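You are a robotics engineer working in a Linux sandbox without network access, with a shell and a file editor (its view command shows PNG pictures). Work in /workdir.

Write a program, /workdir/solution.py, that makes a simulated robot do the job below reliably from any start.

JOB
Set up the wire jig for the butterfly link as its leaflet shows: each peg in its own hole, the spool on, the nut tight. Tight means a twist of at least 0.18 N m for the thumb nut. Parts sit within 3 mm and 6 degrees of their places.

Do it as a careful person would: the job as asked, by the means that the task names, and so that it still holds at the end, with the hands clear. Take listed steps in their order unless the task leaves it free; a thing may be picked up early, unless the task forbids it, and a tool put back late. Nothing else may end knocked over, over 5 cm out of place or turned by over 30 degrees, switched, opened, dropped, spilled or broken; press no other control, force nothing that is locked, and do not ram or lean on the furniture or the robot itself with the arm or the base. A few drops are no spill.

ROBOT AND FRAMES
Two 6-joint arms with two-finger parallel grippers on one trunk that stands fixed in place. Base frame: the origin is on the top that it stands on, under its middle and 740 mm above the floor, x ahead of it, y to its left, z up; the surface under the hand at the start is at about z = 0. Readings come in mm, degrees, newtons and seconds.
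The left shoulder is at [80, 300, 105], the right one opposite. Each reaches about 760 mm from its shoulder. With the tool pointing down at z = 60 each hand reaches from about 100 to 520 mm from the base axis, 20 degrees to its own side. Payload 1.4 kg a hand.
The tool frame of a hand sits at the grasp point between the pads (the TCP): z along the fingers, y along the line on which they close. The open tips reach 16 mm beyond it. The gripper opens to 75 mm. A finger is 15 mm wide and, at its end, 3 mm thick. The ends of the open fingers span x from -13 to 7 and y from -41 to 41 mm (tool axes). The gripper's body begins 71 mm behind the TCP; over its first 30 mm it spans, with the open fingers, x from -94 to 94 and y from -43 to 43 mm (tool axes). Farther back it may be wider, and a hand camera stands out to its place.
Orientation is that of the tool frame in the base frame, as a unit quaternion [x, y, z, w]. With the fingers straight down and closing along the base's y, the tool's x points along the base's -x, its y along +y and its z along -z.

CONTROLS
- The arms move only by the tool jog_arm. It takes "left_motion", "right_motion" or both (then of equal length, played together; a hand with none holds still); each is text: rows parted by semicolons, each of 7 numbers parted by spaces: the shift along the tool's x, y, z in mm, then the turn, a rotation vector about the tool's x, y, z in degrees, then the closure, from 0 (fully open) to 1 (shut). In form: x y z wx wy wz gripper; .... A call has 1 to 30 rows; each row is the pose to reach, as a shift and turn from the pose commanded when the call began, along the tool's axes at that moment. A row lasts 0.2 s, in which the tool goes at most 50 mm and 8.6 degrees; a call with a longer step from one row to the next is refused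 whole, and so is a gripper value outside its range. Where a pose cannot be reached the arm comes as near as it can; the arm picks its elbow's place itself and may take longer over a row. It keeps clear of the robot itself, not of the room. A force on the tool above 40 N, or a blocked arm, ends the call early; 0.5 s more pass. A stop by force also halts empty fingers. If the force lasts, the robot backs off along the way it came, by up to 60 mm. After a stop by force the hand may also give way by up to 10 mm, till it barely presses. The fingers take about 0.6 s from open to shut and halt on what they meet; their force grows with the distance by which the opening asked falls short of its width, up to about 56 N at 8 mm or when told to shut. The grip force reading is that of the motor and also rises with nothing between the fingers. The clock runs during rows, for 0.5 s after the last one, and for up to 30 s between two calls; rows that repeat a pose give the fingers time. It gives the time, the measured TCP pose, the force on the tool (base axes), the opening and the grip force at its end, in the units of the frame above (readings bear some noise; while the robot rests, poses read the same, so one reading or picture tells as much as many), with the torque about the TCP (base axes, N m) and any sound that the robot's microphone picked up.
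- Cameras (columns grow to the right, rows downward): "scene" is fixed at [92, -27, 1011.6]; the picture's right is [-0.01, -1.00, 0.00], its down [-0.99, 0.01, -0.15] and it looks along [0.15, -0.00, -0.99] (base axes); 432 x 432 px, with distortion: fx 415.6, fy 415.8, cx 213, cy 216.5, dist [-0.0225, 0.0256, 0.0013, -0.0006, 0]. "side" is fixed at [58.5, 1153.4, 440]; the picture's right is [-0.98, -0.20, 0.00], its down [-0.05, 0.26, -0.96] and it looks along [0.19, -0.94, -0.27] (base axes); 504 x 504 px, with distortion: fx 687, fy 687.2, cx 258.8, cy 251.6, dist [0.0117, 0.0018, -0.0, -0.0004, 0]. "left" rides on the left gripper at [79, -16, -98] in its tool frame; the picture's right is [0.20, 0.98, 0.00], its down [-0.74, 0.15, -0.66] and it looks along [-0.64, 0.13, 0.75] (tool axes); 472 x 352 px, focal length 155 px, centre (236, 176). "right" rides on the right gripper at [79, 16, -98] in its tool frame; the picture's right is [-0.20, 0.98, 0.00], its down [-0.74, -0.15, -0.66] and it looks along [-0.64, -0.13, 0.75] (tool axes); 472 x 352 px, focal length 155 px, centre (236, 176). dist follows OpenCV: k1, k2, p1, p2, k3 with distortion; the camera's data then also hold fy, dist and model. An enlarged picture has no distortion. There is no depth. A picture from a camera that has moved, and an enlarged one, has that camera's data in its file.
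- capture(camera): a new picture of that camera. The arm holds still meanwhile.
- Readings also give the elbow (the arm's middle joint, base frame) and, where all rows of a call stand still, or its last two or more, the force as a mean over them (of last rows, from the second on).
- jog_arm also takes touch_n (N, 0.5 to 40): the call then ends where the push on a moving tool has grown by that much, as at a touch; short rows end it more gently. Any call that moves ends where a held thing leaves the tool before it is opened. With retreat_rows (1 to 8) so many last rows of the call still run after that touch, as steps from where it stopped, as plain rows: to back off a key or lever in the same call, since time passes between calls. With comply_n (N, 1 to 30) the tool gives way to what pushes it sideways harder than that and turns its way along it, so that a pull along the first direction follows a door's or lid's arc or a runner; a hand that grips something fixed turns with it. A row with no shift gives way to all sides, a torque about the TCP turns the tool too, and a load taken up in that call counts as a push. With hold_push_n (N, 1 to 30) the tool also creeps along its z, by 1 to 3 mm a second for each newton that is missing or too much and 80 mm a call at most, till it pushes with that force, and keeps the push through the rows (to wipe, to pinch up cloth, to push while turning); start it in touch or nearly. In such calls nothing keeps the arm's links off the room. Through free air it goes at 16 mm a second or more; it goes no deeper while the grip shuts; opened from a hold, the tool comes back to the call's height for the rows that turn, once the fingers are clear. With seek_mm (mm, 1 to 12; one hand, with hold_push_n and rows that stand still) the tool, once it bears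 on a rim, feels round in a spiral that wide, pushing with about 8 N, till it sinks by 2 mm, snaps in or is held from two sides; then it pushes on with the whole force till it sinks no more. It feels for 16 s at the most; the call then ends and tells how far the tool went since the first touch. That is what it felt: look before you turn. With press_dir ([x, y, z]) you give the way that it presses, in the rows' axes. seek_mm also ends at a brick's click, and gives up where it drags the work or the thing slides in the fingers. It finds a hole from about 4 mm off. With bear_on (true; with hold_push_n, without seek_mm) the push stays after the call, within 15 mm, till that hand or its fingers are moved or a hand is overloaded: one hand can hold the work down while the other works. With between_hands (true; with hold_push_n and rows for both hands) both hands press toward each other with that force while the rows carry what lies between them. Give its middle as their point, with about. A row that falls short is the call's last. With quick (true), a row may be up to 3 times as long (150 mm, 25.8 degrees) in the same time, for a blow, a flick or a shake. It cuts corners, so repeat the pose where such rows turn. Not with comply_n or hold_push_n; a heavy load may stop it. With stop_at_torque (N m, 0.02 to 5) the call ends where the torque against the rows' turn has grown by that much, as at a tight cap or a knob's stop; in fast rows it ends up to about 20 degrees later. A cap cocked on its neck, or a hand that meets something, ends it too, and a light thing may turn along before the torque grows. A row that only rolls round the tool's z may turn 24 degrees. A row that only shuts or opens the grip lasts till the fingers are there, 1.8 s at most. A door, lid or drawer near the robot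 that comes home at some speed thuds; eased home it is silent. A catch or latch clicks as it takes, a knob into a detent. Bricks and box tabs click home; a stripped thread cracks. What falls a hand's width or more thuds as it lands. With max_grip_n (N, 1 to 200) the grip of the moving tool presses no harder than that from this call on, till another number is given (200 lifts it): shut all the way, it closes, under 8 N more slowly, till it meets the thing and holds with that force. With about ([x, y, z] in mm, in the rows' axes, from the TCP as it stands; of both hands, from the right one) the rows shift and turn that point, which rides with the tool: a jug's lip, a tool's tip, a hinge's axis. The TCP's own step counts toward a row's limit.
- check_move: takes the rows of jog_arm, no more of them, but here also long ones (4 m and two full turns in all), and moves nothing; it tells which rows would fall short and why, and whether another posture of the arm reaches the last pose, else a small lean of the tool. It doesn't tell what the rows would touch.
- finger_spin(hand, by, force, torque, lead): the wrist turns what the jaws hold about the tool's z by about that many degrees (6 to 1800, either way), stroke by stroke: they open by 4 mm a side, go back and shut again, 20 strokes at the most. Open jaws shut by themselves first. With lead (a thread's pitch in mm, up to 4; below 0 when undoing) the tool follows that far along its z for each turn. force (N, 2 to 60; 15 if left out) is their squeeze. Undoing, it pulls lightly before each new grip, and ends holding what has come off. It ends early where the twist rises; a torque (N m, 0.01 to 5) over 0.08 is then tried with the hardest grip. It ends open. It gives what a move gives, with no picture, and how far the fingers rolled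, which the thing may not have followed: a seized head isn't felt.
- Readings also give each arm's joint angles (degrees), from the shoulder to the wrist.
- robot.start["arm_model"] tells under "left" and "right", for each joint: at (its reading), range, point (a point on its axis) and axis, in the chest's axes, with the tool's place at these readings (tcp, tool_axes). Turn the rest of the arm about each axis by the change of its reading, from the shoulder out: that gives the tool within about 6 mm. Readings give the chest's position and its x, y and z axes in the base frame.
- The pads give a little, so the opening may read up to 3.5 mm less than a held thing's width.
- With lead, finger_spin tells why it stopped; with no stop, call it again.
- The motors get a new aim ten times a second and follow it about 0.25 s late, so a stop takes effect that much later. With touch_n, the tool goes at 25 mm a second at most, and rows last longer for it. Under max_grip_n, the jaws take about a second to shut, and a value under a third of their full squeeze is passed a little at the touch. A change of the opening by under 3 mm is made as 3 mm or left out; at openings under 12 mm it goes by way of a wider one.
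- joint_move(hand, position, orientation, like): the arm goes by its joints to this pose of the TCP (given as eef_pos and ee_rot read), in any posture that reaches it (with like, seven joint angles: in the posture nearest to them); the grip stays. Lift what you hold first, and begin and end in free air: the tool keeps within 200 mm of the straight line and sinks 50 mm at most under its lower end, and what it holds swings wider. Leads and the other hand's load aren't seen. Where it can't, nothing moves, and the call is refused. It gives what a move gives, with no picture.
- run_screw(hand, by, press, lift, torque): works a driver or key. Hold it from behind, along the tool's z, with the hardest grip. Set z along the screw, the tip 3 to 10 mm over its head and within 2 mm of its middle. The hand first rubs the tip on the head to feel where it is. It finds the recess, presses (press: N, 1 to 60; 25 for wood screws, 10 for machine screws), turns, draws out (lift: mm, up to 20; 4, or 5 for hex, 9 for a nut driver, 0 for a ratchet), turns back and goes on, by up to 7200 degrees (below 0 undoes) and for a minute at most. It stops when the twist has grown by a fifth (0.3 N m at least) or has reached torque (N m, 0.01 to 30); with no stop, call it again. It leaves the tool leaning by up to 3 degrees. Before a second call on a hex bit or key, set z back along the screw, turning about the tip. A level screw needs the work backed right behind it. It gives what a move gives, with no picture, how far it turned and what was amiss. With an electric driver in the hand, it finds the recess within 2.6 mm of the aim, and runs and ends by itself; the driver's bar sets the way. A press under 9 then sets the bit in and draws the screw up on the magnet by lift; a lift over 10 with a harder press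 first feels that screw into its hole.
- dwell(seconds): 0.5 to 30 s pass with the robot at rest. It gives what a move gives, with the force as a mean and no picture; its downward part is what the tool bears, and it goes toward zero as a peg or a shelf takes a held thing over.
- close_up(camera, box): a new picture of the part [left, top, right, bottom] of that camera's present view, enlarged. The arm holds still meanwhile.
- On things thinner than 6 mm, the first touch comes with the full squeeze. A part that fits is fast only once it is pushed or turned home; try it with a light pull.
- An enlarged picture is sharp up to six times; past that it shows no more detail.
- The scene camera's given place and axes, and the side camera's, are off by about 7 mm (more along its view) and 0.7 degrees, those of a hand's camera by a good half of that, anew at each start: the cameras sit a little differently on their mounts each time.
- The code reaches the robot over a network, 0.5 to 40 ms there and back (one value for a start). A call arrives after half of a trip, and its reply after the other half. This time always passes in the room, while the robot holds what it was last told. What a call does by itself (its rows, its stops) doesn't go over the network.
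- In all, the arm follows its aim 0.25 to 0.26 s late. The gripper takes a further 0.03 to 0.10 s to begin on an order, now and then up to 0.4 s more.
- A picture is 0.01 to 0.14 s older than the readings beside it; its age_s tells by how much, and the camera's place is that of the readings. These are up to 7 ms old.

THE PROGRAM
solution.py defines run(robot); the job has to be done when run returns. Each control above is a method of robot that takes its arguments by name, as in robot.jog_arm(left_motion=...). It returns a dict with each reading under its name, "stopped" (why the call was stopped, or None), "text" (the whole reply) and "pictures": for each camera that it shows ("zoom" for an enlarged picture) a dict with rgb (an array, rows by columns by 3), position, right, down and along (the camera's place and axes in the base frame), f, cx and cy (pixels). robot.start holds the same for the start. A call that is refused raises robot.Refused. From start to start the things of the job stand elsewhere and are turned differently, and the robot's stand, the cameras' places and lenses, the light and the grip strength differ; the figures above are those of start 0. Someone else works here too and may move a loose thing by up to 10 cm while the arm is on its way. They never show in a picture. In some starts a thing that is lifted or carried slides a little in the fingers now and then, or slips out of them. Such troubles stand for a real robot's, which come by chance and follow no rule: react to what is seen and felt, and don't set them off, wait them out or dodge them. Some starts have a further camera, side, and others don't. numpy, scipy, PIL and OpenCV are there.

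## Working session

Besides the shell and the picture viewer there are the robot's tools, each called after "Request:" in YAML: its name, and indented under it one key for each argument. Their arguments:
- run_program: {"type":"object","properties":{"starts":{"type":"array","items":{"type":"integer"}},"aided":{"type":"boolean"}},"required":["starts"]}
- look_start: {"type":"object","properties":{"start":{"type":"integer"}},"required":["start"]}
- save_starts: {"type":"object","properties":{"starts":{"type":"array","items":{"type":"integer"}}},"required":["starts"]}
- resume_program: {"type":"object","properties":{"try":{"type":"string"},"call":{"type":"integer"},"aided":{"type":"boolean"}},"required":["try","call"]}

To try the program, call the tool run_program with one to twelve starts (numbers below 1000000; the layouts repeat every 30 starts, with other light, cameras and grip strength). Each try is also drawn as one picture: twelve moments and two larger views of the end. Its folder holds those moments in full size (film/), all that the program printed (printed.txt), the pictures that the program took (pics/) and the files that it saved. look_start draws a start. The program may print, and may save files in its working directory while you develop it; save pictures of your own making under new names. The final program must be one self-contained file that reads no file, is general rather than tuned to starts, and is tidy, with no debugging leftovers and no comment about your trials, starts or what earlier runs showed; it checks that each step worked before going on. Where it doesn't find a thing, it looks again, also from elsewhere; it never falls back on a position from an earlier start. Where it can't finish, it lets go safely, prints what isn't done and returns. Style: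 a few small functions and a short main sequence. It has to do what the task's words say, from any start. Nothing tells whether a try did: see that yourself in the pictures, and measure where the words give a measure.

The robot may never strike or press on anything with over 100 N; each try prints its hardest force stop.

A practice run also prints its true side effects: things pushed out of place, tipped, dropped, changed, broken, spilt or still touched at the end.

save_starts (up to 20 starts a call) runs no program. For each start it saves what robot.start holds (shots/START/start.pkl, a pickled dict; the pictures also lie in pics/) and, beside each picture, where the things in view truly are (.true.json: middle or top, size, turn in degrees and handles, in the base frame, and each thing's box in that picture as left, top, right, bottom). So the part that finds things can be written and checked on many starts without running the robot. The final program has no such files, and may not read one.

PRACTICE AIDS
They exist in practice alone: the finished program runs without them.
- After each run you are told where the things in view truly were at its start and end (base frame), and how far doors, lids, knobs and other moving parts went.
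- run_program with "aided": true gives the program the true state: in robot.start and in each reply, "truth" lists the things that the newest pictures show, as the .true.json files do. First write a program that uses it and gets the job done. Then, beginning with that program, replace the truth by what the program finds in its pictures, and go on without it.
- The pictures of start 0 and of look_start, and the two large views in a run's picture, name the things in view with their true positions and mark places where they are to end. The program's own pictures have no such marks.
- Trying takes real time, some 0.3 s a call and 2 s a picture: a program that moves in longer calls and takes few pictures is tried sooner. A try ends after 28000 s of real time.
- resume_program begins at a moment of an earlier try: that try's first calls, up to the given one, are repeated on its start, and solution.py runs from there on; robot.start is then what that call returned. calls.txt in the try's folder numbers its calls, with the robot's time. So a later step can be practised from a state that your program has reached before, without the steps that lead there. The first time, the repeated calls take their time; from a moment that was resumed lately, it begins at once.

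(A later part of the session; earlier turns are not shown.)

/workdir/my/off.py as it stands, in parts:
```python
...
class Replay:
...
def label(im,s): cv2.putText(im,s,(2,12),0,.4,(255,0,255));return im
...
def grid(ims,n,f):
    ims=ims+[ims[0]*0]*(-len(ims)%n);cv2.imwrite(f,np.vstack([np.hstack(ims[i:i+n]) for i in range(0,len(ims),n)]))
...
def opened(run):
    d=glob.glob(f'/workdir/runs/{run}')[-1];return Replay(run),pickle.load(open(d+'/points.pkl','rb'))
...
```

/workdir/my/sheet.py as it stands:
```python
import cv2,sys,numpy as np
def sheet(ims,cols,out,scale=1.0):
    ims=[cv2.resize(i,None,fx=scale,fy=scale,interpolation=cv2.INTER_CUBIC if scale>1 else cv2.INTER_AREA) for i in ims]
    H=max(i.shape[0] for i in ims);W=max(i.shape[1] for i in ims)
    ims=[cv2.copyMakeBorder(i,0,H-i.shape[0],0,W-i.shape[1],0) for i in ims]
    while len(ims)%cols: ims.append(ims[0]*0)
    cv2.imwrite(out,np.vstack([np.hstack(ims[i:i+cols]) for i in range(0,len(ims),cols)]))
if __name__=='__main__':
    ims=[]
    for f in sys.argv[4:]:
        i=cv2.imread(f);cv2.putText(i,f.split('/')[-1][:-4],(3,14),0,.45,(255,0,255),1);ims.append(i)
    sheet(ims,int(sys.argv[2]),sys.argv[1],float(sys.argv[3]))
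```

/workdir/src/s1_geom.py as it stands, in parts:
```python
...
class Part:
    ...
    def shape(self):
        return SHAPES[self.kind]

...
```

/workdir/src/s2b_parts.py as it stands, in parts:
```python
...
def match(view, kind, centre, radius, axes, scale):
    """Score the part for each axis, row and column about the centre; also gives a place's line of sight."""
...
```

```bash
cd /workdir && cat my/build.sh my/sub.py my/sum.sh my/n.sh my/off.py; cat my/devlog.py; ls my runs | head -120
```

```text
#!/bin/bash
cd /workdir; cat src/s*.py "$@" my/devlog.py > solution.py; python3 -m py_compile solution.py
def sub(f, pairs):
    s=open('/workdir/src/'+f).read()
    for a,b in pairs:
        if isinstance(a,tuple): a=s[s.index(a[0]):s.index(a[1]) if a[1] else None]
        assert s.count(a)==1,(f,a)
        s=s.replace(a,b)
    open('/workdir/src/'+f,'w').write(s)
#!/bin/bash
# summary of runs: sum.sh 015
for d in /workdir/runs/$1*; do echo "== $(basename $d) $(grep -c SEATED $d/notes.txt) seated"; grep -E "TROUBLE|BLOCKED|seek|PRESS|TWISTS|DONE|Trouble|Error|meeting|lay |laid" $d/notes.txt | grep -v "raise " | cut -c1-${2:-170}; done
#!/bin/bash
# notes of a run between two calls: n.sh 015_start0 170 212 [exclude]
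awk -v a=$2 -v b=$3 '$1>=a && $1<=b' /workdir/runs/$1/notes.txt | grep -vE "${4:-zzzz}|survey [a-z]+ \[\]" | sed -E 's/raw \[[^]]*\] moved/mv/; s/([0-9]+[0-9]\.[0-9])[0-9]+/\1/g; s/ +/ /g; s/\[ /[/g; s/ \]/]/g; s/\.0,/,/g; s/, /,/g; s/\. / /g' | cut -c1-170
# offline helpers: exec this to get the program's namespace + log loading + replay
import glob,pickle,sys,os,time,json
sys.path.insert(0,'/workdir/my')
from sheet import sheet
exec(compile(''.join(open(f).read() for f in sorted(glob.glob('/workdir/src/s*.py'))),'/workdir/solution.py','exec'))
np.set_printoptions(precision=2, suppress=True, linewidth=200)
def note(*a): print(*a)
def load(run):
    d=glob.glob(f'/workdir/runs/{run}')[-1];st,notes=pickle.load(open(d+'/head.pkl','rb'))
    return st,[x for f in sorted(glob.glob(d+'/log[0-9]*.pkl')) for x in pickle.load(open(f,'rb'))],notes
def kind_of(name):
    for k in SHAPES:
        if k in name and 'cone' not in name: return k
class Replay:
    class Refused(Exception): pass
    def __init__(s,run): s.start,s.log,s.notes=load(run);s.i=0
    def __getattr__(s,name):
        def f(**k):
            n,kk,r=s.log[s.i];s.i+=1
            assert n==name,(s.i,n,name)
            if isinstance(r,str): raise s.Refused(r)
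            return r
        return f
DSS=[1,3,4,9,10,12,13,14,16,17,30]
def ds(s):
    D=pickle.load(open(f'/workdir/my/ds_{s}.pkl','rb'))
    for v in D['fing']+D['tiles']+D['sights']+[t[k] for t in D['th'] for k in('scene','hand') if t[k]]: v.rgb=v.rgb.astype(np.float32)
    return D
def bgr(v): return np.clip(v.rgb,0,255).astype(np.uint8)[...,::-1].copy()
def crop(im,c,h,out=None):
    r=cv2.getRectSubPix(im,(int(2*h),int(2*h)),(float(c[0]),float(c[1])))
    return cv2.resize(r,(out,out),interpolation=cv2.INTER_CUBIC) if out else r
def label(im,s): cv2.putText(im,s,(2,12),0,.4,(255,0,255));return im
def draw(v,p,out=128,rad=30,txt='',least=.2):
    c=v.pixels(p.centre);r=rad*v.f/((p.centre-v.eye)@v.pose[:3,2]);im=crop(bgr(v),c,r,out);k=out/int(2*r)
    pts,px,n,w=outline(p,v);w=w*v.shows(pts)
    for u,ww in zip(px,w):
        if ww>least: cv2.circle(im,tuple(np.round(((u-c)*k+out/2-.5)*16).astype(int)),4,(0,255,0) if ww>.9 else (255,0,255),-1,cv2.LINE_AA,4)
    return label(im,txt)
def shot(*a): pass
def mkview(e):
    import types
    v=View(e['pic'],e['pose']);v.arm=types.SimpleNamespace(lens=e['lens'],opening=e['opening']);v.opening=e['opening'];return v
def grid(ims,n,f):
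    ims=ims+[ims[0]*0]*(-len(ims)%n);cv2.imwrite(f,np.vstack([np.hstack(ims[i:i+n]) for i in range(0,len(ims),n)]))
def at(rb,pts,i):
    """cell just before call i (1-based)"""
    cell=Cell(rb);cell.state=([rb.start]+[x[2] for x in rb.log[:i-1] if 'left_eef_pos' in x[2]])[-1];d=pts[i-1]
    vars(cell).update(d['cell']);cell.parts=[Part(*p) for p in d['parts']]
    for a,(v,h) in zip(cell.arms,d['arms']): vars(a).update(v);a.held=h and Part(*h)
    return cell
def view_at(rb,pts,i):
    cell=at(rb,pts,i);nm,k,r=rb.log[i-1];pic=r['pictures']['zoom']
    if k['camera']=='scene': return cell,View(pic,cell.scene_pose)
    a=cell.arms[k['camera']=='right'];return cell,View(pic,a.local@a.corrected(camera_pose(pic)@inv(a.mount),a.joints)@a.lens,a)
def opened(run):
    d=glob.glob(f'/workdir/runs/{run}')[-1];return Replay(run),pickle.load(open(d+'/points.pkl','rb'))
def nominal(s):
    cell=pickle.load(open(f'/workdir/my/ds_{s}.pkl','rb'))['cell'];cell.failures=[]
    for a in cell.arms: a.local=np.eye(4);a.held=None
    return cell
import pickle, time, traceback
np.set_printoptions(precision=2, suppress=True, linewidth=200)
class Rec:
    def __init__(s, robot):
        s._r = robot; s.start = robot.start; s.Refused = robot.Refused; s.log = []; s.notes = []
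    def __getattr__(s, name):
        def f(**k):
            try: r = getattr(s._r, name)(**k)
            except s.Refused as e:
                s.log.append((name, k, str(e))); raise
            s.log.append((name, k, r)); return r
        return f
    def save(s):
        pickle.dump((s.start, s.notes), open('head.pkl', 'wb'))
        for i in range(0, len(s.log), 60): pickle.dump(s.log[i:i+60], open(f'log{i//60:03d}.pkl', 'wb'))
        open('notes.txt', 'w').write('\n'.join(f'{i} {n}' for i, n in s.notes) + '\n')
def note(*a):
    REC.notes.append((len(REC.log), ' '.join(f'{x:.2f}' if isinstance(x, float) else str(x) for x in a)))
def truth(cell):
    tr = cell.robot.start['truth']; return tr if isinstance(tr, list) else tr['things']
def kind_of(name):
    for k in SHAPES:
        if k in name and 'cone' not in name: return k
_run = run
def run(robot):
    global REC
    REC = Rec(robot)
    try: _run(REC)
    except Exception:
        note(traceback.format_exc()); print(traceback.format_exc()[-100:])
    REC.save()
SHOTS = []
def shot(v, p):
    out = 200; c = v.pixels(p.centre); r = (p.shape.size + 8) * v.f / ((p.centre - v.eye) @ v.pose[:3, 2]); n = max(int(2 * r), 4)
    im = cv2.resize(cv2.getRectSubPix(v.rgb.astype(np.uint8)[..., ::-1].copy(), (n, n), (float(c[0]), float(c[1]))), (out, out), interpolation=cv2.INTER_AREA)
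    im = (255 * (im / 255.) ** .75).astype(np.uint8)
    pts, px, _, w = outline(p, v)
    for u, ww in zip(px, w * v.shows(pts)):
        if ww > .2: cv2.circle(im, tuple(np.round(((u - c) * out / n + out / 2 - .5) * 16).astype(int).tolist()), 4, (0, 255, 0) if ww > .9 else (255, 0, 255), -1, cv2.LINE_AA, 4)
    cv2.putText(im, f'{len(REC.log)} {p.score:.2f}', (2, 12), 0, .45, (255, 255, 0)); SHOTS.append(im)
_save = Rec.save
def save(s):
    _save(s)
    for k in range(0, len(SHOTS), 48):
        ims = SHOTS[k:k + 48]; ims += [ims[0] * 0] * (-len(ims) % 8)
        cv2.imwrite(f'shots{k // 48}.jpg', np.vstack([np.hstack(ims[i:i + 8]) for i in range(0, len(ims), 8)]))
Rec.save = save
def freeze(cell):
    P = lambda p: None if p is None else (p.kind, p.pose.copy(), p.score, p.fitted)
    return dict(cell={k: copy.deepcopy(v) for k, v in vars(cell).items() if k not in ('robot', 'state', 'parts', 'arms')}, parts=[P(p) for p in cell.parts],
                arms=[({k: copy.deepcopy(v) for k, v in vars(a).items() if k not in ('cell', 'held')}, P(a.held)) for a in cell.arms])
def thaw(robot, run, call):
    live = robot.start
    robot.start = pickle.load(open(f'/workdir/runs/{run}/head.pkl', 'rb'))[0]
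    d = pickle.load(open(f'/workdir/runs/{run}/points.pkl', 'rb'))[call]
    cell = Cell(robot); cell.state = live if 'left_eef_pos' in live else robot.dwell(seconds=.5)
    vars(cell).update(d['cell']); cell.parts = [Part(*p) for p in d['parts']]
    for a, (v, h) in zip(cell.arms, d['arms']): vars(a).update(v); a.held = h and Part(*h)
    return cell
POINTS = {}
_call = Cell.call
def call(self, control, **arguments):
    POINTS[len(REC.log)] = freeze(self)
    return _call(self, control, **arguments)
Cell.call = call
_save2 = Rec.save
def save(s):
    _save2(s); pickle.dump(POINTS, open('points.pkl', 'wb'))
Rec.save = save
my:
a.jpg
a.png
b.png
base.py
build.sh
cal.py
cal_006_start0.pkl
cal_006_start13.pkl
cal_006_start7.pkl
devlog.py
ds.py
ds_1.pkl
ds_10.pkl
ds_12.pkl
ds_13.pkl
ds_14.pkl
ds_16.pkl
ds_17.pkl
ds_3.pkl
ds_30.pkl
ds_4.pkl
ds_9.pkl
e1.py
e2.py
e3.py
e4.py
e5.py
e6.py
jigdim.py
mk.py
mont.py
mont0.png
mont1.png
n.sh
notes.py
off.py
parts_1.pkl
parts_10.pkl
parts_12.pkl
parts_13.pkl
parts_14.pkl
parts_16.pkl
parts_17.pkl
parts_3.pkl
parts_30.pkl
parts_4.pkl
parts_9.pkl
plot.py
sheet.py
src_v1
src_v2
sub.py
sum.sh
surveys.pkl
t.py
t10.py
t11.py
t12.py
t13.py
t14.py
t15.py
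t16.py
t17.py
t18.py
t19.py
t2.py
t20.py
t3.py
t4.py
t5.py
t6.py
t7.py
t8.py
t9.py
tab.py

runs:
002_start1
003_start0
004_start0
005_start0
005_start6
006_start0
006_start13
006_start7
007_start0
008_start13
008_start4
009_start13
009_start4
010_start1
010_start10
010_start12
010_start14
010_start16
010_start17
010_start3
010_start30
010_start5
010_start9
011_start0
011_start7
012_start0
013_start0
013_start7
014_start0
015_start0
015_start1
015_start2
015_start3
015_start5
015_start6
015_start7
015_start9
016_start7
017_start13
017_start16
017_start4
```

```bash
cd /workdir && cp -r src my/src_v3; my/sum.sh 017 130; cat my/t20.py; cat my/tab.py; python3 my/tab.py 0 20 | head -60; df -h /workdir | tail -1
```

```text
== 017_start13 22 seated
219 TROUBLE the blue is not where it was
267 TROUBLE the blue is not where it was
315 TROUBLE the blue is not where it was
559 meeting 0.38 82.07 [ 43.5   24.28 201.51] [-0.98  0.18  0.09] [ 16.19  -4.37 125.97 -10.99  13.35  -2.28] [ 24.66  -8.81 149.6
560 TROUBLE stopped in row 19 (right hand): the held thing left the tool; the commanded pose is now the measured one
615 meeting 0.83 83.42 [ 56.14 -70.56 171.54] [ 0.96 -0.27  0.09] [ 32.34 -44.32 159.09 -20.89  41.26  -4.18] [ 27.2    3.01 160.3
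616 TROUBLE stopped in row 14 (left hand): the held thing left the tool; the commanded pose is now the measured one
650 TROUBLE the red is not where it was
704 TROUBLE stopped in row 5 (right hand): the held thing left the tool; the commanded pose is now the measured one
749 lay [ 70. 110.  20.] [0.87 0.5  0.  ] 1.02
760 laid [-1.59  0.27 -2.59]
794 meeting 1.00 35.29 [ 43.28 -22.11 138.55] [-0.58 -0.4   0.71] [ 45.77 -22.12 126.    29.9   88.12  77.28] [ 26.4    8.01 115.3
861 lay [ 70. 110.  20.] [0.87 0.5  0.  ] 0.90
871 laid [-1.63  2.24 -1.27]
904 meeting 1.00 35.15 [ 43.28 -22.11 138.55] [-0.58 -0.4   0.71] [ 45.77 -22.12 126.    29.9   88.12  77.28] [ 26.35   7.79 115.3
1175 TWISTS 0.31 [0, 0.27, 0.24, 0.24, 0.19, 0.16, 0.08, 0.0, -0.03, -0.07, -0.07, -0.02, 0.06, 0.12, 0.31, 0.29, 0.33, 0.37]
== 017_start16 14 seated
187 meeting 0.97 37.28 [ -5.48  33.42 138.55] [-0.64 -0.31  0.71] [ 47.3  -25.79 127.09  27.39  87.75  79.82] [ 27.35   7.7  114.8
246 TROUBLE no way to take the blue
285 TROUBLE no way to take the blue
322 TROUBLE no way to take the blue
359 TROUBLE no way to take the blue
396 TROUBLE no way to take the blue
433 TROUBLE no way to take the blue
470 TROUBLE no way to take the blue
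508 TROUBLE no way to take the blue
546 TROUBLE no way to take the blue
584 TROUBLE no way to take the blue
621 TROUBLE no way to take the blue
658 TROUBLE no way to take the blue
658 TROUBLE final the blue could not be fitted
== 017_start4 21 seated
426 TROUBLE the jig's holes are not to be seen
427 lay [-20. 110.  25.] [0. 0. 1.] 0.12
441 laid [-0.17  0.24 -1.68]
518 TROUBLE no way to take the collar
555 TROUBLE the collar is not where it was
580 TROUBLE no way to take the collar
605 TROUBLE no way to take the collar
630 TROUBLE no way to take the collar
655 TROUBLE no way to take the collar
680 TROUBLE no way to take the collar
704 TROUBLE no way to take the collar
728 TROUBLE no way to take the collar
753 TROUBLE no way to take the collar
778 TROUBLE no way to take the collar
803 TROUBLE no way to take the collar
803 TROUBLE final the collar could not be fitted
== 017_start5 29 seated
231 TROUBLE stopped in row 3 (right hand): the force on the tool changed by as much as was asked; the commanded pose now lies on t
286 lay [ 25. 110.  17.] [1. 0. 0.] 1.20
287 TROUBLE stopped in row 16 (right hand): the held thing left the tool; the commanded pose is now the measured one
351 meeting 0.93 36.50 [-13.2   71.47 137.65] [-0.77 -0.13  0.62] [ 44.37 -25.33 132.18  23.65  88.71  64.27] [ 27.74   8.75 112.3
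557 TROUBLE it is not clear how the red lies
653 TROUBLE the jig's holes are not to be seen
654 lay [-65. 110.  25.] [0. 0. 1.] 0.10
667 laid [-0.94 -0.66 -1.65]
814 TROUBLE the nut is not in the fingers
864 TROUBLE the nut is not in the fingers
913 TROUBLE no way to take the nut
972 TROUBLE the nut is not in the fingers
973 lay [-65.  110.   14.5] [ 0.  0. -1.] 0.06
986 laid [ 2.13  1.24 -2.17]
1048 TROUBLE the nut is not in its place
1088 TROUBLE the nut sits badly in the fingers
1089 lay [ 25.  110.   19.5] [0. 0. 1.] 0.43
1104 laid [-0.04 -0.91 -3.75]
1239 TROUBLE the nut is not on the stud
1323 TROUBLE the nut is not where it was
1442 TROUBLE it is not clear how the nut lies
1611 TROUBLE no nut is to be seen
1785 TROUBLE no nut is to be seen
1962 TROUBLE no nut is to be seen
1962 TROUBLE final the nut could not be fitted
exec(open('/workdir/my/off.py').read())
soft=float(sys.argv[1])
def evidence(view, kind):
    image = cv2.GaussianBlur(np.log(view.rgb + 25), (0, 0), .7)
    image += image - image.mean(2, keepdims=True)
    slope = cv2.Sobel(image, -1, 1, 0) + 1j * cv2.Sobel(image, -1, 0, 1)
    field = (slope ** 2).sum(2) / ((np.abs(slope) ** 2).sum(2) + soft ** 2)
    edges = cv2.GaussianBlur(np.dstack([field.real, field.imag]), (0, 0), 1)
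    return np.dstack([edges, tint(view.rgb, kind)]).astype(np.float32)
ring=np.abs(np.hypot(*np.mgrid[-7:8,-7:8])-6.3)<.8
for s,cell,tiles,th in pickle.load(open('my/surveys.pkl','rb')):
    if s not in(3,4,5,7,9,12,13,14,16): continue
    for v,_,_ in tiles: v.rgb=v.rgb.astype(np.float32)
    out=[]
    for kind in ('collar','nut'):
        axes=directions(22.5,70);F=[]
        for v,c,r in tiles:
            sc,ray=match(v,kind,c,r,axes,1.);best=sc.max(0);sharp=best-cv2.dilate(best,ring.astype(np.uint8))
            for row,col in np.argwhere((best==ndimage.maximum_filter(best,15))&(best>.45)):
                P=v.eye+ray(row,col)*(15-v.eye[2])/ray(row,col)[2];k=[k for k,X in th if norm((X-P)[:2])<SHAPES[k].radius+(4 if k!=kind else -3)]
                if kind in k or not k and all(norm((X-P)[:2])>25 for k,X in th if k==kind): F.append((best[row,col],sharp[row,col],kind in k))
        F=np.array(F);t=F[F[:,2]>0];f=F[F[:,2]==0]
        if not len(t): out.append('none');continue
        t=t[t[:,0].argmax()];out.append(f"{kind} {t[0]:.2f} {t[1]:.2f} ranks "+' '.join(f'{(f[:,:2]@w>t[:2]@w).sum():3d}' for w in ([1,0],[1,1],[1,2],[0,1]))+f' fmax {f[:,1].max():.2f}')
    print(f'{s:2d}',' | '.join(out))
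import json,glob,pickle,sys
for s in range(int(sys.argv[1]),int(sys.argv[2])):
    th={}
    for f in glob.glob(f'shots/{s}/pics/*.true.json'):
        for t in json.load(open(f))['things']:
            th[(t['name'],tuple(t.get('centre',[])))]=t
    d=pickle.load(open(f'shots/{s}/start.pkl','rb'))
    print('==',s,d['left_eef_pos'],d['right_eef_pos'],list(d['pictures']))
    out=[]
    for k in sorted(th):
        t=th[k]
        if 'cone' in t['name'] or 'shirt' in t['name']: continue
        n=t['name'].replace('small ','').replace('medium ','').replace('large ','').replace(' peg','').replace('copper wire ','')
        c=[int(x) for x in t['centre']]
        ex=''
        if t.get('tilt',0): ex=f" TILT{t['tilt']} yaw{t['yaw']:.0f}"
        if n in('wire jig','white basket') or 'board' in n or 'leaf' in n: ex+=f" yaw{t['yaw']:.0f} {t['size']}"
        out.append(f"{n}{c}{ex}")
    print('; '.join(out))
== 0 [399.8, 296.1, 129.9] [399.4, -297.1, 130.6] ['scene', 'right', 'left', 'side']
brake collar[293, 279, 15]; spool[446, 221, 25]; yellow[238, -253, 15] TILT180 yaw32; yellow[445, -10, 25]; red[392, 26, 25]; red[429, -171, 25]; blue[166, -132, 15]; blue[178, 88, 15]; blue[197, 52, 15]; blue[436, -78, 25]; thumb nut[226, 271, 17]; white basket[317, -473, 43] yaw-4 [300.0, 240.0, 85.0]; wire jig[300, 82, 46] yaw-94 [215.0, 112.0, 72.0]
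== 1 [399.8, 296.4, 124.4] [399.4, -296.6, 130.6] ['scene', 'right', 'left', 'side']
brake collar[294, 231, 15]; spool[369, 190, 25]; green project board[341, -7, 13] yaw-86 [520.0, 280.0, 25.0]; yellow[226, -303, 15]; yellow[419, 9, 25]; red[448, -246, 20] TILT90 yaw99; red[476, -127, 25]; blue[162, -128, 15]; blue[197, -189, 15]; blue[235, -233, 25]; blue[431, 82, 25]; thumb nut[200, 141, 17]; white basket[380, -551, 43] yaw4 [300.0, 240.0, 85.0]
== 2 [400.0, 296.3, 115.8] [399.5, -296.6, 130.6] ['scene', 'right', 'left', 'side']
brake collar[311, 207, 15]; spool[473, 158, 25]; green project board[361, -1, 13] yaw-98 [520.0, 280.0, 25.0]; yellow[178, -225, 15]; yellow[423, -70, 25]; red[428, -277, 15]; red[489, 24, 25]; blue[185, -146, 15]; blue[222, -202, 25]; blue[257, -255, 15]; blue[476, -58, 25]; thumb nut[231, 196, 7]; white basket[294, -542, 43] yaw-8 [300.0, 240.0, 85.0]
== 3 [399.6, 296.1, 130.3] [399.0, -296.4, 130.7] ['scene', 'right', 'left', 'side']
brake collar[170, 28, 13] TILT41 yaw-82; spool[444, 2, 25]; green project board[341, -67, 13] yaw-76 [520.0, 280.0, 25.0]; yellow[287, -372, 15]; yellow[493, -167, 25]; red[416, -72, 25]; red[426, -290, 29]; blue[209, -172, 15]; blue[220, -202, 15]; blue[354, -378, 15]; blue[462, -62, 25]; thumb nut[141, 129, 11] TILT59 yaw-59; wire jig[291, -72, 46] yaw-76 [215.0, 112.0, 72.0]
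== 4 [309.2, 296.0, 181.0] [399.7, -296.7, 130.5] ['scene', 'right', 'left', 'side']
brake collar[140, 244, 13] TILT44 yaw153; spool[228, 221, 25]; yellow[260, 148, 25]; yellow[293, -282, 15]; red[404, -44, 25]; red[509, -86, 25]; blue[126, -71, 15]; blue[248, -244, 15]; blue[256, -166, 25]; blue[366, -14, 25]; thumb nut[65, 112, 17]; white basket[621, -408, 43] yaw40 [300.0, 240.0, 85.0]; wire jig leaflet[485, 171, 133] yaw-50 [420.0, 193.0, 265.0]
== 5 [239.4, 461.4, 129.2] [399.4, -296.8, 130.7] ['scene', 'right', 'left', 'side']
brake collar[147, 82, 15]; spool[170, 174, 25]; yellow[345, -342, 15]; yellow[414, 11, 25]; red[310, 164, 25]; red[443, -230, 15]; blue[176, -178, 15]; blue[195, -206, 15]; blue[239, -318, 7] TILT90 yaw-52; blue[291, 122, 25]; thumb nut[-10, 87, 7] TILT180 yaw14
== 6 [399.2, 296.5, 129.5] [399.7, -297.5, 131.6] ['scene', 'right', 'left', 'side']
brake collar[230, 322, 15]; spool[437, 50, 25]; yellow[267, -243, 15]; yellow[465, -6, 25]; red[369, 89, 25]; red[479, -142, 25]; blue[172, -174, 7] TILT90 yaw101; blue[208, -120, 25]; blue[243, -72, 25]; blue[449, 167, 25]; thumb nut[195, 229, 17]; white basket[388, -459, 43] yaw6 [300.0, 240.0, 85.0]; wire jig[277, 85, 46] yaw-84 [215.0, 112.0, 72.0]; wire jig leaflet[589, 83, 133] yaw-83 [420.0, 193.0, 265.0]
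== 7 [399.7, 296.6, 121.7] [399.1, -296.6, 130.7] ['scene', 'right', 'left', 'side']
brake collar[265, 311, 5]; spool[401, 194, 25]; yellow[264, -201, 29]; yellow[465, 18, 25]; red[359, -27, 25]; red[402, -226, 15]; blue[144, -83, 15]; blue[195, 33, 25]; blue[318, -285, 15]; blue[468, -143, 25]; thumb nut[218, 235, 17]; white basket[348, -508, 43] yaw2 [300.0, 240.0, 85.0]; wire jig[277, 43, 46] yaw-88 [215.0, 112.0, 72.0]
== 8 [399.5, 296.3, 133.8] [399.5, -297.2, 130.7] ['scene', 'right', 'left', 'side']
brake collar[272, 176, 15]; spool[437, 217, 25]; green project board[343, 4, 13] yaw-90 [520.0, 280.0, 25.0]; yellow[250, -269, 15]; yellow[402, -102, 25]; red[453, -235, 25]; red[476, 101, 25]; blue[205, -178, 25]; blue[306, -280, 15]; blue[344, -268, 15]; blue[410, -157, 25]; thumb nut[204, 211, 17]; white basket[348, -541, 43] yaw0 [300.0, 240.0, 85.0]
== 9 [399.3, 296.1, 117.3] [399.3, -296.4, 130.7] ['scene', 'right', 'left', 'side']
brake collar[190, 270, 11] TILT32 yaw92; spool[420, 306, 25]; green project board[338, 134, 13] yaw-89 [520.0, 280.0, 25.0]; yellow[190, -121, 15]; yellow[376, 228, 25]; red[404, 130, 25]; red[429, -88, 20] TILT90 yaw-92; blue[151, 8, 15]; blue[174, 115, 15]; blue[182, -33, 15]; blue[425, 69, 25]; thumb nut[230, 401, 11] TILT47 yaw39; white basket[351, -411, 43] yaw1 [300.0, 240.0, 85.0]; wire jig[288, 141, 46] yaw-89 [215.0, 112.0, 72.0]; wire jig leaflet[605, 149, 133] yaw-88 [420.0, 193.0, 265.0]
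== 10 [397.5, 296.1, 131.9] [399.4, -297.3, 130.7] ['scene', 'right', 'left', 'side']
brake collar[272, 81, 15]; spool[424, -70, 25]; green project board[321, -61, 13] yaw-88 [520.0, 280.0, 25.0]; yellow[253, -397, 15]; yellow[391, 28, 25]; red[376, -342, 10] TILT90 yaw-1; red[389, -134, 25]; blue[164, -169, 15]; blue[170, -66, 15]; blue[181, -223, 15]; blue[428, -206, 25]; thumb nut[176, 167, 17]; wire jig[271, -55, 46] yaw-88 [215.0, 112.0, 72.0]
== 11 [399.3, 296.1, 121.8] [399.3, -297.0, 130.1] ['scene', 'right', 'left', 'side']
brake collar[294, 242, 15]; spool[384, 201, 25]; yellow[150, -227, 15]; yellow[402, -78, 25]; red[389, -245, 25]; red[436, 84, 25]; blue[164, -133, 15]; blue[243, -138, 29]; blue[280, -291, 15]; blue[433, -125, 25]; thumb nut[219, 214, 17]; white basket[314, -532, 43] yaw-1 [300.0, 240.0, 85.0]
== 12 [399.5, 296.4, 117.0] [399.1, -297.2, 130.3] ['scene', 'right', 'left', 'side']
brake collar[170, 60, 9] TILT21 yaw158; spool[298, 210, 25]; yellow[274, -274, 25]; yellow[417, -79, 25]; red[469, 57, 25]; red[504, -193, 25]; blue[200, -55, 15]; blue[204, -150, 15]; blue[349, -276, 15]; blue[401, 28, 25]; thumb nut[140, 197, 9] TILT24 yaw-136; white basket[477, -520, 43] yaw14 [300.0, 240.0, 85.0]; wire jig leaflet[588, 109, 133] yaw-77 [420.0, 193.0, 265.0]
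== 13 [399.4, 296.4, 127.5] [400.0, -296.6, 130.6] ['scene', 'right', 'left', 'side']
brake collar[335, 323, 9] TILT21 yaw177; spool[348, 218, 25]; yellow[282, -257, 15]; yellow[472, 181, 25]; red[381, -14, 25] TILT180 yaw76; red[394, -227, 10] TILT90 yaw-8; blue[234, -63, 25]; blue[275, -76, 18] TILT66 yaw-32; blue[320, -246, 15]; blue[401, 87, 25]; thumb nut[195, 211, 17]; white basket[417, -492, 43] yaw6 [300.0, 240.0, 85.0]; wire jig[300, 51, 46] yaw-84 [215.0, 112.0, 72.0]; wire jig leaflet[619, 79, 133] yaw-84 [420.0, 193.0, 265.0]
== 14 [399.1, 296.4, 130.1] [399.8, -296.4, 130.7] ['scene', 'right', 'left', 'side']
brake collar[311, 282, 15]; spool[441, 278, 25]; yellow[199, -173, 15]; yellow[444, -15, 25]; red[430, -187, 15]; red[444, -89, 25]; blue[151, 15, 15]; blue[179, 64, 15]; blue[194, -121, 25]; blue[429, -132, 25]; thumb nut[196, 354, 11] TILT56 yaw87; white basket[302, -456, 43] yaw-3 [300.0, 240.0, 85.0]; wire jig[278, 99, 46] yaw-93 [215.0, 112.0, 72.0]
== 15 [399.2, 296.3, 131.8] [399.2, -296.3, 130.6] ['scene', 'right', 'left', 'side']
brake collar[461, 349, 15]; spool[540, 281, 25]; green project board[383, 113, 13] yaw-100 [520.0, 280.0, 25.0]; yellow[202, -141, 15]; yellow[458, 168, 25]; red[425, -130, 25]; red[457, 248, 25]; blue[179, -59, 15]; blue[231, -83, 25]; blue[240, -45, 25]; blue[469, -55, 25]; thumb nut[320, 328, 17]; white basket[295, -425, 43] yaw-10 [300.0, 240.0, 85.0]; wire jig[335, 129, 46] yaw-100 [215.0, 112.0, 72.0]
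== 16 [399.5, 296.1, 110.7] [399.2, -296.8, 130.7] ['scene', 'right', 'left', 'side']
brake collar[138, 84, 15]; spool[332, 128, 25]; yellow[308, -335, 15]; yellow[441, 3, 25]; red[452, -112, 25]; red[459, -226, 25]; blue[156, -90, 15]; blue[231, -254, 17] TILT91 yaw-75; blue[331, -311, 7] TILT90 yaw-166; blue[452, -169, 25]; thumb nut[129, 231, 12] TILT53 yaw9; white basket[432, -532, 43] yaw13 [300.0, 240.0, 85.0]
== 17 [399.8, 296.4, 116.0] [399.8, -296.8, 130.6] ['scene', 'right', 'left', 'side']
brake collar[374, 280, 15]; spool[438, -90, 25]; green project board[318, 14, 13] yaw-79 [520.0, 280.0, 25.0]; yellow[247, -283, 15]; yellow[378, -5, 25]; red[329, -139, 29]; red[459, -229, 15]; blue[193, -64, 25]; blue[211, -136, 25]; blue[280, -112, 18] TILT66 yaw-114; blue[423, 49, 25]; thumb nut[177, 183, 17]; white basket[431, -519, 43] yaw11 [300.0, 240.0, 85.0]; wire jig leaflet[581, 70, 133] yaw-79 [420.0, 193.0, 265.0]
== 18 [399.5, 296.2, 130.7] [399.6, -296.6, 130.8] ['scene', 'right', 'left', 'side']
brake collar[214, 237, 15]; spool[367, 217, 25]; yellow[239, -287, 15]; yellow[400, 72, 25]; red[422, -69, 25]; red[462, -203, 25]; blue[169, 24, 25]; blue[186, -151, 15]; blue[242, -214, 25]; blue[446, 12, 25]; thumb nut[137, 207, 17]; white basket[456, -507, 43] yaw15 [300.0, 240.0, 85.0]; wire jig leaflet[562, 85, 133] yaw-74 [420.0, 193.0, 265.0]
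== 19 [399.7, 296.3, 130.2] [399.3, -297.1, 130.6] ['scene', 'right', 'left', 'side']
brake collar[299, 141, 15]; spool[446, 1, 25]; green project board[360, -22, 13] yaw-103 [520.0, 280.0, 25.0]; yellow[150, -219, 15]; yellow[479, -84, 25]; red[337, -259, 29]; red[425, -124, 25]; blue[155, -169, 15]; blue[198, -16, 15]; blue[222, 53, 15]; blue[407, -245, 25]; thumb nut[340, 267, 7]; wire jig leaflet[623, -81, 133] yaw-103 [420.0, 193.0, 265.0]
/dev/vda        252G  6.5G   75G   9% /
```

```bash
cd /workdir && my/n.sh 017_start5 780 1330 "down|stroke|jig [0-9]|still" | cut -c1-150; ls runs/017_start5
```

```text
782 held [-0.25 0.02 15.6] mv [0.02 0.04 -0.16] axis [0.01 -0 -1.] turned 0.06 score 1.32 open 28.5
782 gap [-0.29 1.43 -0.55] [1.8 -0.03 5.6]
786 SEATED collar [-0.04 0.16 -0.5] 0.20 2.02
786 plan nut [-243.3 -124.1 9.5] 0 right cost 2.83 2.19 hold [0.5 0 14.] [-0 0 -1.] open 39.0 [104.3 37.3 68.0 72.1 89.2 -36.9]
790 sight nut [-246.0 -126.6 9.5] raw 12.2 moved [-2.66 -2.58 0.] tilt 0.08 turned 0.08 score 1.83
797 sight nut [-246.0 -126.5 9.53] raw 10.1 moved [-0.02 0.19 0.03] tilt 0.09 turned 0.01 score 1.80
808 sight nut [-246.0 -126.5 9.53] raw 9.81 moved [-0 -0.01 -0.] tilt 0.09 turned 0.00 score 1.81
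813 closing [-10.6 78.5 60.8] [-0.01 0.02 -1.]
814 TROUBLE the nut is not in the fingers
819 jig moved [0.02 0 0 0 0 0.]
832 survey nut [([-243,-124,10.0],0,0.83),([-188,-136,13.0],90,0.45),([227,-38,38.0],90,0.41),([-449,217,13.0],90,0.13)]
837 SEATED nut [-0.7 -0.24 -13.3] 1.12 1.18
837 plan nut [-243.3 -124.1 9.5] 0 right cost 4.81 4.17 hold [0.5 -0 14.] [-0 0 -1.] open 39.0 [104.3 37.3 68.0 72.1 89.2 -36.9]
840 sight nut [-246.0 -126.7 9.5] raw 11.4 moved [-2.73 -2.64 0.] tilt 0.10 turned 0.10 score 1.78
847 sight nut [-245.7 -127.7 9.41] raw 9.51 moved [0.35 -1.01 -0.09] tilt 0.09 turned 0.02 score 1.81
858 sight nut [-245.7 -127.7 9.42] raw 9.52 moved [-0.02 0.01 0.01] tilt 0.09 turned 0.01 score 1.81
863 closing [-44.2 96.8 68.0] [-0.01 0.01 -1.]
864 TROUBLE the nut is not in the fingers
869 jig moved [-0.01 -0 0 0 0 0.]
882 survey nut [([-243,-124,10.0],0,0.84),([-195,-132,13.0],90,0.44),([-448,218,13.0],90,0.14),([428,-289,14.0],105,0.29)]
887 SEATED nut [-0.71 -0.25 -12.8] 1.10 1.16
898 survey nut [([-459,185,10.0],0,0.1),([-205,-463,14.0],75,0.47),([-158,-421,14.0],105,0.44),([-453,235,10.0],0,0.14)]
907 survey nut [([-239,-123,4.0],180,1.4)]
907 plan nut [-239.5 -123.4 4.5] 180 right cost 11.1 1.57 hold [-0.24 0 19.8] [-0.26 -0 0.97] open 22.0 [88.3 35.5 74.7 72.7 75.0 66.4]
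913 sight nut [-244.1 -122.7 -0.7] raw -0.70 moved [-4.68 0.75 -5.2] tilt 9.68 turned 170.3 score 1.72
913 TROUBLE no way to take the nut
918 jig moved [-0.01 -0 0 0 0 -0.]
931 survey nut [([-243,-124,10.0],0,0.84),([-189,-136,13.0],90,0.44),([383,-281,13.0],90,0.44),([-352,78,13.0],90,0.65)]
936 SEATED nut [-0.7 -0.26 -12.9] 1.18 1.16
947 survey nut [([-202,-466,14.0],75,0.43),([-164,-415,14.0],105,0.44),([-171,-507,14.0],75,0.44),([-168,-517,14.0],105,0.2)]
956 survey nut [([-240,-124,4.0],180,1.38)]
956 plan nut [-239.8 -123.5 4.5] 180 left cost 11.1 0.27 hold [10.9 -0 19.9] [0.71 -0 0.71] open 27.0 [116.7 -43.5 153.1 32.1 111.0 25.6]
959 sight nut [-236.4 -128.4 4.5] raw 8.09 moved [3.4 -4.86 -0.] tilt 179.8 turned 0.13 score 1.65
963 sight nut [-236.1 -127.2 4.12] raw 4.85 moved [0.3 1.14 -0.38] tilt 179.9 turned 0.03 score 1.55
970 sight nut [-236.5 -127.7 3.43] raw 3.82 moved [-0.38 -0.42 -0.68] tilt 179.9 turned 0.01 score 1.32
971 closing [0.08 -0.42 -0.13] [0.71 -0 0.71]
972 TROUBLE the nut is not in the fingers
973 lay [-65 110 14.5] [0 0 -1.] 0.06
986 laid [2.13 1.24 -2.17]
990 jig moved [0 0 0 0 0 -0.]
1003 survey nut [([-60,114,20.0],0,1.3),([-195,-131,13.0],90,0.42),([377,-277,13.0],90,0.44),([-186,-158,13.0],90,0.54)]
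1008 SEATED nut [-0.76 -0.28 -13.1] 1.08 1.21
1008 plan nut [-59.8 113.9 19.5] 0 left cost 1.25 0.45 hold [0.5 -0 12.] [-0 -0 -1.] open 39.0 [42.2 23.3 88.4 70.4 88.9 4.29]
1014 sight nut [-63.2 111.7 19.5] raw 13.1 moved [-3.42 -2.12 0.] tilt 0.03 turned 0.03 score 1.75
1018 sight nut [-63 109.8 19.1] raw 19.1 moved [0.29 -1.97 -0.4] tilt 0.04 turned 0.03 score 1.77
1023 sight nut [-63.1 109.3 18.8] raw 20.2 moved [-0.13 -0.45 -0.24] tilt 0.18 turned 0.15 score 1.66
1023 closing [0.54 -0.64 -0.29] [-0 0 -1.]
1025 held [0.32 -0.04 11.5] mv [-0.72 -0.04 -0.17] axis [-0 0 -1.] turned 0.22 score 1.08 open 23.3
1028 held [0.55 0.21 11.4] mv [0.23 0.24 -0.14] axis [-0.02 -0.02 -1.] turned 2.02 score 0.89 open 23.3
1044 held [0.63 -0.06 11.0] mv [0.09 -0.27 -0.36] axis [-0.01 -0 -1.] turned 1.32 score 0.97 open 23.3
1044 gap [-2.55 -0.15 10.8] [-2.04 0.57 1.3]
1048 SEATED nut [0.01 0.07 -13.8] 0.91 1.12
1048 TROUBLE the nut is not in its place
1051 jig moved [0 0.02 0 0 0 0.]
1064 survey nut [([-125,6,20.0],0,1.27),([-188,-136,13.0],90,0.43),([-353,80,13.0],90,0.65),([384,-278,13.0],90,0.44)]
1069 SEATED nut [-0.41 -0.16 -13.0] 0.90 1.17
1069 plan nut [-124.6 6.19 19.5] 0 right cost 3.59 2.95 hold [0.5 -0 12.] [-0 -0 -1.] open 39.0 [78.0 32.9 73.3 71.3 89.2 -33.2]
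1072 sight nut [-127.2 5.25 19.5] raw 16.1 moved [-2.62 -0.94 0.] tilt 0.08 turned 0.08 score 1.21
1077 sight nut [-126.8 4.14 19.0] raw 22.1 moved [0.34 -1.1 -0.49] tilt 0.04 turned 0.10 score 1.00
1086 sight nut [-126.8 4.61 19.1] raw 19.9 moved [-0.02 0.47 0.16] tilt 0.06 turned 0.10 score 0.87
1086 closing [-0.51 -0.27 0.47] [0 0 -1.]
1088 held [-0.35 -0.41 13.1] mv [-0.34 -0.41 0.67] axis [-0.2 -0 -0.98] turned 11.3 score 0.43 open 23.1
1088 TROUBLE the nut sits badly in the fingers
1089 lay [25 110 19.5] [0 0 1.] 0.43
1104 laid [-0.04 -0.91 -3.75]
1109 jig moved [-0.01 0 0 0 0 0.]
1122 survey nut [([29,107,20.0],0,1.33),([-188,-136,13.0],90,0.45),([-353,79,13.0],90,0.59),([415,-287,14.0],75,0.38)]
1127 SEATED nut [-0.75 -0.31 -13.3] 1.15 1.16
1127 plan nut [28.7 106.6 19.5] 0 right cost 1.28 0.64 hold [0.5 0 12.] [-0 0 -1.] open 39.0 [43.7 37.1 66.6 73.9 89.1 37.4]
1130 sight nut [26.4 105.1 19.5] raw 14.2 moved [-2.3 -1.51 0.] tilt 0.02 turned 0.02 score 1.71
1134 sight nut [26.9 104.6 19.4] raw 19.7 moved [0.49 -0.55 -0.05] tilt 0.02 turned 0.00 score 1.76
1141 sight nut [26.1 104.4 18.9] raw 19.9 moved [-0.79 -0.22 -0.48] tilt 0.10 turned 0.09 score 1.77
1142 closing [0.82 0.22 0.13] [-0 -0 -1.]
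1144 held [0.4 -0.05 11.8] mv [-0.92 -0.05 -0.29] axis [0.01 -0.01 -1.] turned 0.86 score 1.23 open 23.4
1148 held [0.49 -0.11 11.8] mv [0.09 -0.06 0.01] axis [-0 0.01 -1.] turned 1.61 score 1.03 open 23.4
1168 held [0.47 -0.08 11.9] mv [-0.01 0.04 0.11] axis [0.01 0.02 -1.] turned 0.82 score 1.16 open 23.4
1168 gap [-0.7 -0.63 1.98] [-0.22 -1.19 7.5]
1172 SEATED nut [0.01 -0.17 3.11] 0.67 1.63
1176 SEATED nut [-0.24 -0.09 3.73] 0.23 1.62
1180 nut -85 85 [-1.53 -0.73 3.73] 1.48
1239 SEATED nut [0 0 -2.8] 0.41 1.67
1239 TROUBLE the nut is not on the stud
1242 jig moved [0.67 -0.6 0 0 0 0.5]
1255 survey nut [([386,-278,13.0],90,0.4),([-184,-126,13.0],90,0.43),([-353,76,13.0],90,0.66),([-451,220,10.0],0,0.13)]
1260 SEATED nut [-0.07 0.19 -2.77] 0.25 1.64
1271 survey nut [([-169,-505,14.0],105,0.1),([-202,-465,14.0],75,0.48),([-160,-417,14.0],105,0.46),([-461,180,10.0],0,0.1)]
1286 survey nut [([-262,124,13.0],120,0.6),([-262,137,13.0],120,0.58)]
1297 survey nut [([-265,34,10.0],0,0.14)]
1303 survey nut [([-241,173,24.0],60,0.23)]
1311 survey nut [([-61,-95,16.0],135,0.62)]
1318 survey nut [([-94,46,38.0],150,0.73),([29,-64,35.0],120,0.43)]
1318 plan nut [-93.8 45.7 38.] 150 left cost 9.66 0.21 hold [4.59 -0 22.4] [0.26 0 0.97] open 27.0 [40.1 -21.9 135.8 33.4 58.9 -33.6]
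1323 sight nut [-91.4 19.9 41.5] raw 47.5 moved [2.4 -25.8 3.5] tilt 100.6 turned 59.8 score 0.25
1323 TROUBLE the nut is not where it was
1325 jig moved [-0.04 -0.29 0 0 0 0.01]
calls.txt
film
film.png
head.pkl
log000.pkl
log001.pkl
log002.pkl
log003.pkl
log004.pkl
log005.pkl
log006.pkl
log007.pkl
log008.pkl
log009.pkl
log010.pkl
log011.pkl
log012.pkl
log013.pkl
log014.pkl
log015.pkl
log016.pkl
log017.pkl
log018.pkl
log019.pkl
log020.pkl
log021.pkl
log022.pkl
log023.pkl
log024.pkl
log025.pkl
log026.pkl
log027.pkl
log028.pkl
log029.pkl
log030.pkl
log031.pkl
log032.pkl
notes.txt
pics
points.pkl
printed.txt
shots0.jpg
shots1.jpg
shots2.jpg
shots3.jpg
solution.py
```

```bash
cd /workdir && sed -n '805,815p' runs/017_start5/calls.txt | cut -c1-260; cat > my/t.py <<'E'
exec(open('/workdir/my/off.py').read())
rb,pts=opened('017_start5')
for i in list(range(798,815)):
    nm,k,r=rb.log[i-1]
    if nm=='jog_arm': print(i,k['right_motion'].split(';')[-1],r['right_eef_pos'],r['right_joint angles'],r['right_ft_force'],r['text'][:0])
print(rb.log[811][2]['text'][:600])
ims=[]
for i in (790,797,808,913,959,970,1014,1023,1025,1044,1048,1072,1130,1144,1172,1239):
    nm,k,r=rb.log[i-1];im=r['pictures']['zoom']['rgb'][...,::-1];h,w=im.shape[:2];im=im[:,(w-h)//2:(w+h)//2]
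    ims.append(label(cv2.resize(im,(240,240)),str(i)))
grid(ims,4,'my/a.png')
E
python3 my/t.py
```

```text
805 1105.9 s jog_arm
806 1106.6 s jog_arm
807 1107.3 s jog_arm
808 1107.3 s close_up
809 1108.4 s jog_arm
810 1109.1 s jog_arm
811 1109.9 s jog_arm
812 1110.6 s jog_arm
813 1111.3 s jog_arm
814 1113.2 s jog_arm
815 1114.3 s jog_arm
798  -13.731 80.137 46.896 -0.050 0.825 -62.231 0.480 [57.2, 69.1, 88.0] [88.6, 29.0, 0.0, 76.2, 71.9, 88.4, 9.6] [0.0, -1.7, 0.3] 
799  -13.731 80.137 46.896 -0.050 0.825 -62.231 0.480 [57.2, 69.1, 88.0] [88.6, 29.0, 0.0, 76.2, 71.9, 88.4, 9.6] [-0.1, -0.3, 0.2] 
800  -13.731 80.137 46.896 -0.050 0.825 -62.231 0.480 [57.2, 69.1, 88.0] [88.6, 29.0, 0.0, 76.2, 71.9, 88.4, 9.6] [-0.3, -0.5, 0.2] 
801  -13.731 80.137 46.896 -0.050 0.825 -62.231 0.480 [57.2, 69.1, 88.0] [88.6, 29.0, 0.0, 76.2, 71.9, 88.4, 9.6] [0.0, -0.4, -0.1] 
802  -13.731 80.137 46.896 -0.050 0.825 -62.231 0.480 [57.2, 69.1, 88.0] [88.6, 29.0, 0.0, 76.2, 71.9, 88.4, 9.6] [-0.8, -0.5, 0.7] 
803  -13.251 79.674 63.427 -0.050 0.825 -62.231 0.480 [57.2, 69.1, 88.0] [88.6, 29.0, 0.0, 76.2, 71.9, 88.4, 9.6] [0.8, -0.8, -0.3] 
804  -13.251 79.674 63.427 -0.050 0.825 -62.231 0.480 [57.2, 69.1, 88.0] [88.6, 29.0, 0.0, 76.2, 71.9, 88.4, 9.6] [0.2, -0.7, 0.0] 
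805  -13.251 79.674 63.427 -0.050 0.825 -62.231 0.480 [57.2, 69.1, 88.0] [88.6, 29.0, 0.0, 76.2, 71.9, 88.4, 9.6] [0.6, -0.2, -0.1] 
806  -13.251 79.674 63.427 -0.050 0.825 -62.231 0.480 [57.2, 69.1, 88.0] [88.6, 29.0, 0.0, 76.2, 71.9, 88.4, 9.6] [0.2, 0.6, 0.7] 
807  -13.251 79.674 63.427 -0.050 0.825 -62.231 0.480 [57.2, 69.1, 88.0] [88.6, 29.0, 0.0, 76.2, 71.9, 88.4, 9.6] [0.3, -0.4, -0.1] 
809  -13.184 79.639 63.300 -0.052 0.822 -62.231 0.480 [57.2, 69.1, 88.0] [88.6, 29.0, 0.0, 76.2, 71.9, 88.4, 9.6] [0.0, -0.4, 0.7] 
810  -13.184 79.639 63.300 -0.052 0.822 -62.231 0.480 [57.2, 69.1, 88.0] [88.6, 29.0, 0.0, 76.2, 71.9, 88.4, 9.6] [0.6, -0.7, -0.5] 
811  -13.184 79.639 63.300 -0.052 0.822 -62.231 0.480 [57.2, 69.1, 88.0] [88.6, 29.0, 0.0, 76.2, 71.9, 88.4, 9.6] [0.6, -0.7, -0.9] 
812  -13.184 79.639 63.300 -0.052 0.822 -62.231 0.480 [57.2, 69.1, 88.0] [88.6, 29.0, 0.0, 76.2, 71.9, 88.4, 9.6] [0.9, -0.3, 0.3] 
813  -13.184 79.639 63.300 -0.052 0.822 -62.231 0.480 [57.2, 69.1, 88.0] [88.6, 29.0, 0.0, 76.2, 71.9, 88.4, 9.6] [-0.1, -0.6, 0.7] 
814  0.000 0.000 0.000 0.000 0.000 0.000 1.000 [57.4, 68.9, 88.0] [88.5, 29.0, 0.0, 76.2, 71.9, 88.4, 9.6] [-0.1, -0.2, 0.1] 
time: 1110.6
left_eef_pos: [145.5, 423.3, 219.7]
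left_ee_rot: [-0.448, 0.863, 0.105, 0.208]
left_ft_force: [0.2, 0.3, -0.5]
left_moment: [0.02, 0.04, -0.02]
left_opening: 61.3
left_gripper_force: 0.0
left_joint angles: [-55.8, -35.6, 0.0, 107.2, 81.3, 89.3, -0.7]
left_elbow: [-15.1, 190.1, 320.0]
right_eef_pos: [57.2, 69.1, 88.0]
right_ee_rot: [-0.636, 0.771, 0.028, 0.006]
right_ft_force: [0.9, -0.3, 0.3]
right_moment: [0.02, 0.01, 0.02]
right_opening: 38.8
right_gripper_force: 0.0
right_joint angles: [88.6, 29.0, 0.0, 76.2, 71.9, 88.4, 9.6]
right_elbow: [64.2, -152.0, 336.0]
right hand out of
```

View /workdir/my/a.png

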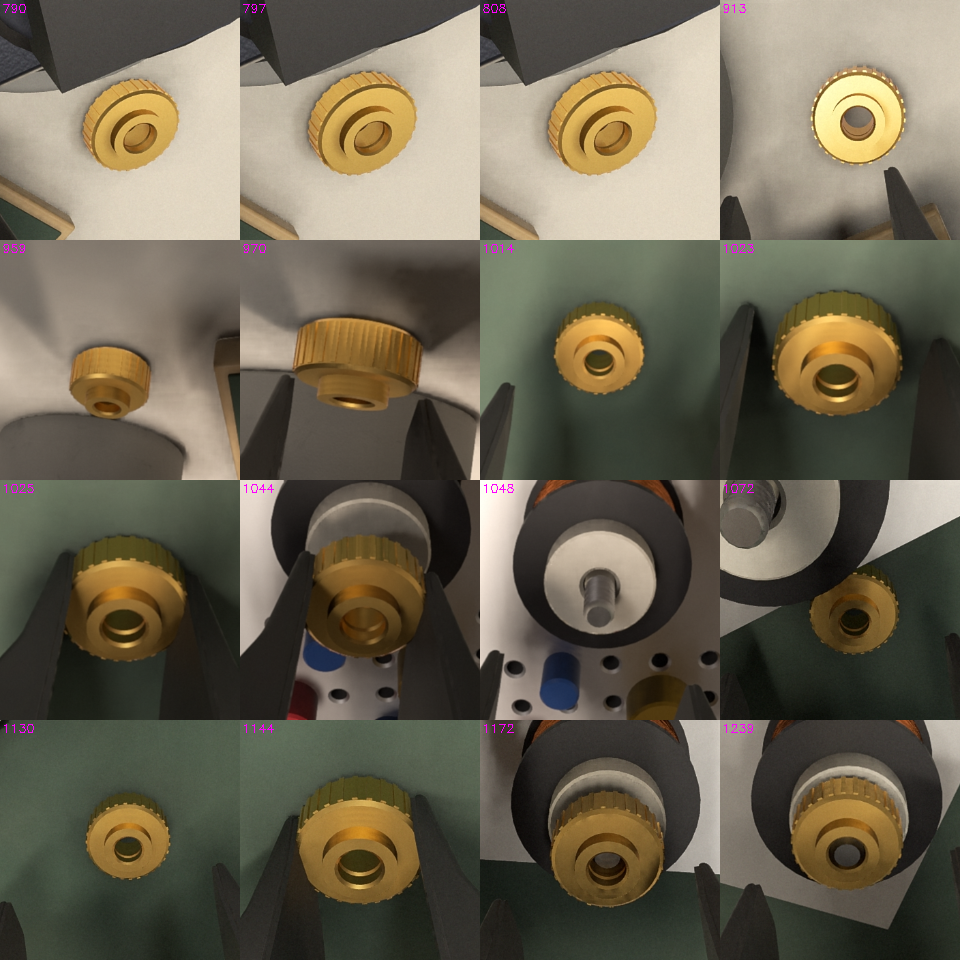

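```bash
cd /workdir && cat > my/t.py <<'E'
exec(open('/workdir/my/off.py').read())
import collections,re
for run in sorted(glob.glob('runs/01[5-7]*')):
    rb=Replay(run[5:]);C=collections.defaultdict(list)
    for i,(nm,k,r) in enumerate(rb.log):
        if nm=='jog_arm' and not isinstance(r,str):
            for l in r['text'].split('\n'):
                if not re.match(r'(time|left_|right_|chest)',l): C[re.sub(r'[-0-9.]+','#',l)[:230]].append((i+1,l))
    for k,v in C.items():
        if 'out of' in k or 'short' in k or 'clear' in k: print(run[5:],len(v),[i for i,_ in v][:8],v[0][1][:400])
E
python3 my/t.py
```

```text
015_start3 1 [619] right hand out of reach, approached as far as the arm can: row 10 (row 10: the arm would meet the other arm; short by 4.0 mm and 1.0 degrees)
017_start5 45 [788, 789, 792, 793, 794, 795, 796, 798] right hand out of reach, approached as far as the arm can: row 16 (row 16: the arm would meet the other arm; short by 7.0 mm and 6.0 degrees)
017_start5 4 [1415, 1535, 1707, 1880] right hand out of reach, approached as far as the arm can: row 16 (row 16: the arm would meet the robot's body; short by 12.0 mm and 6.0 degrees)
```

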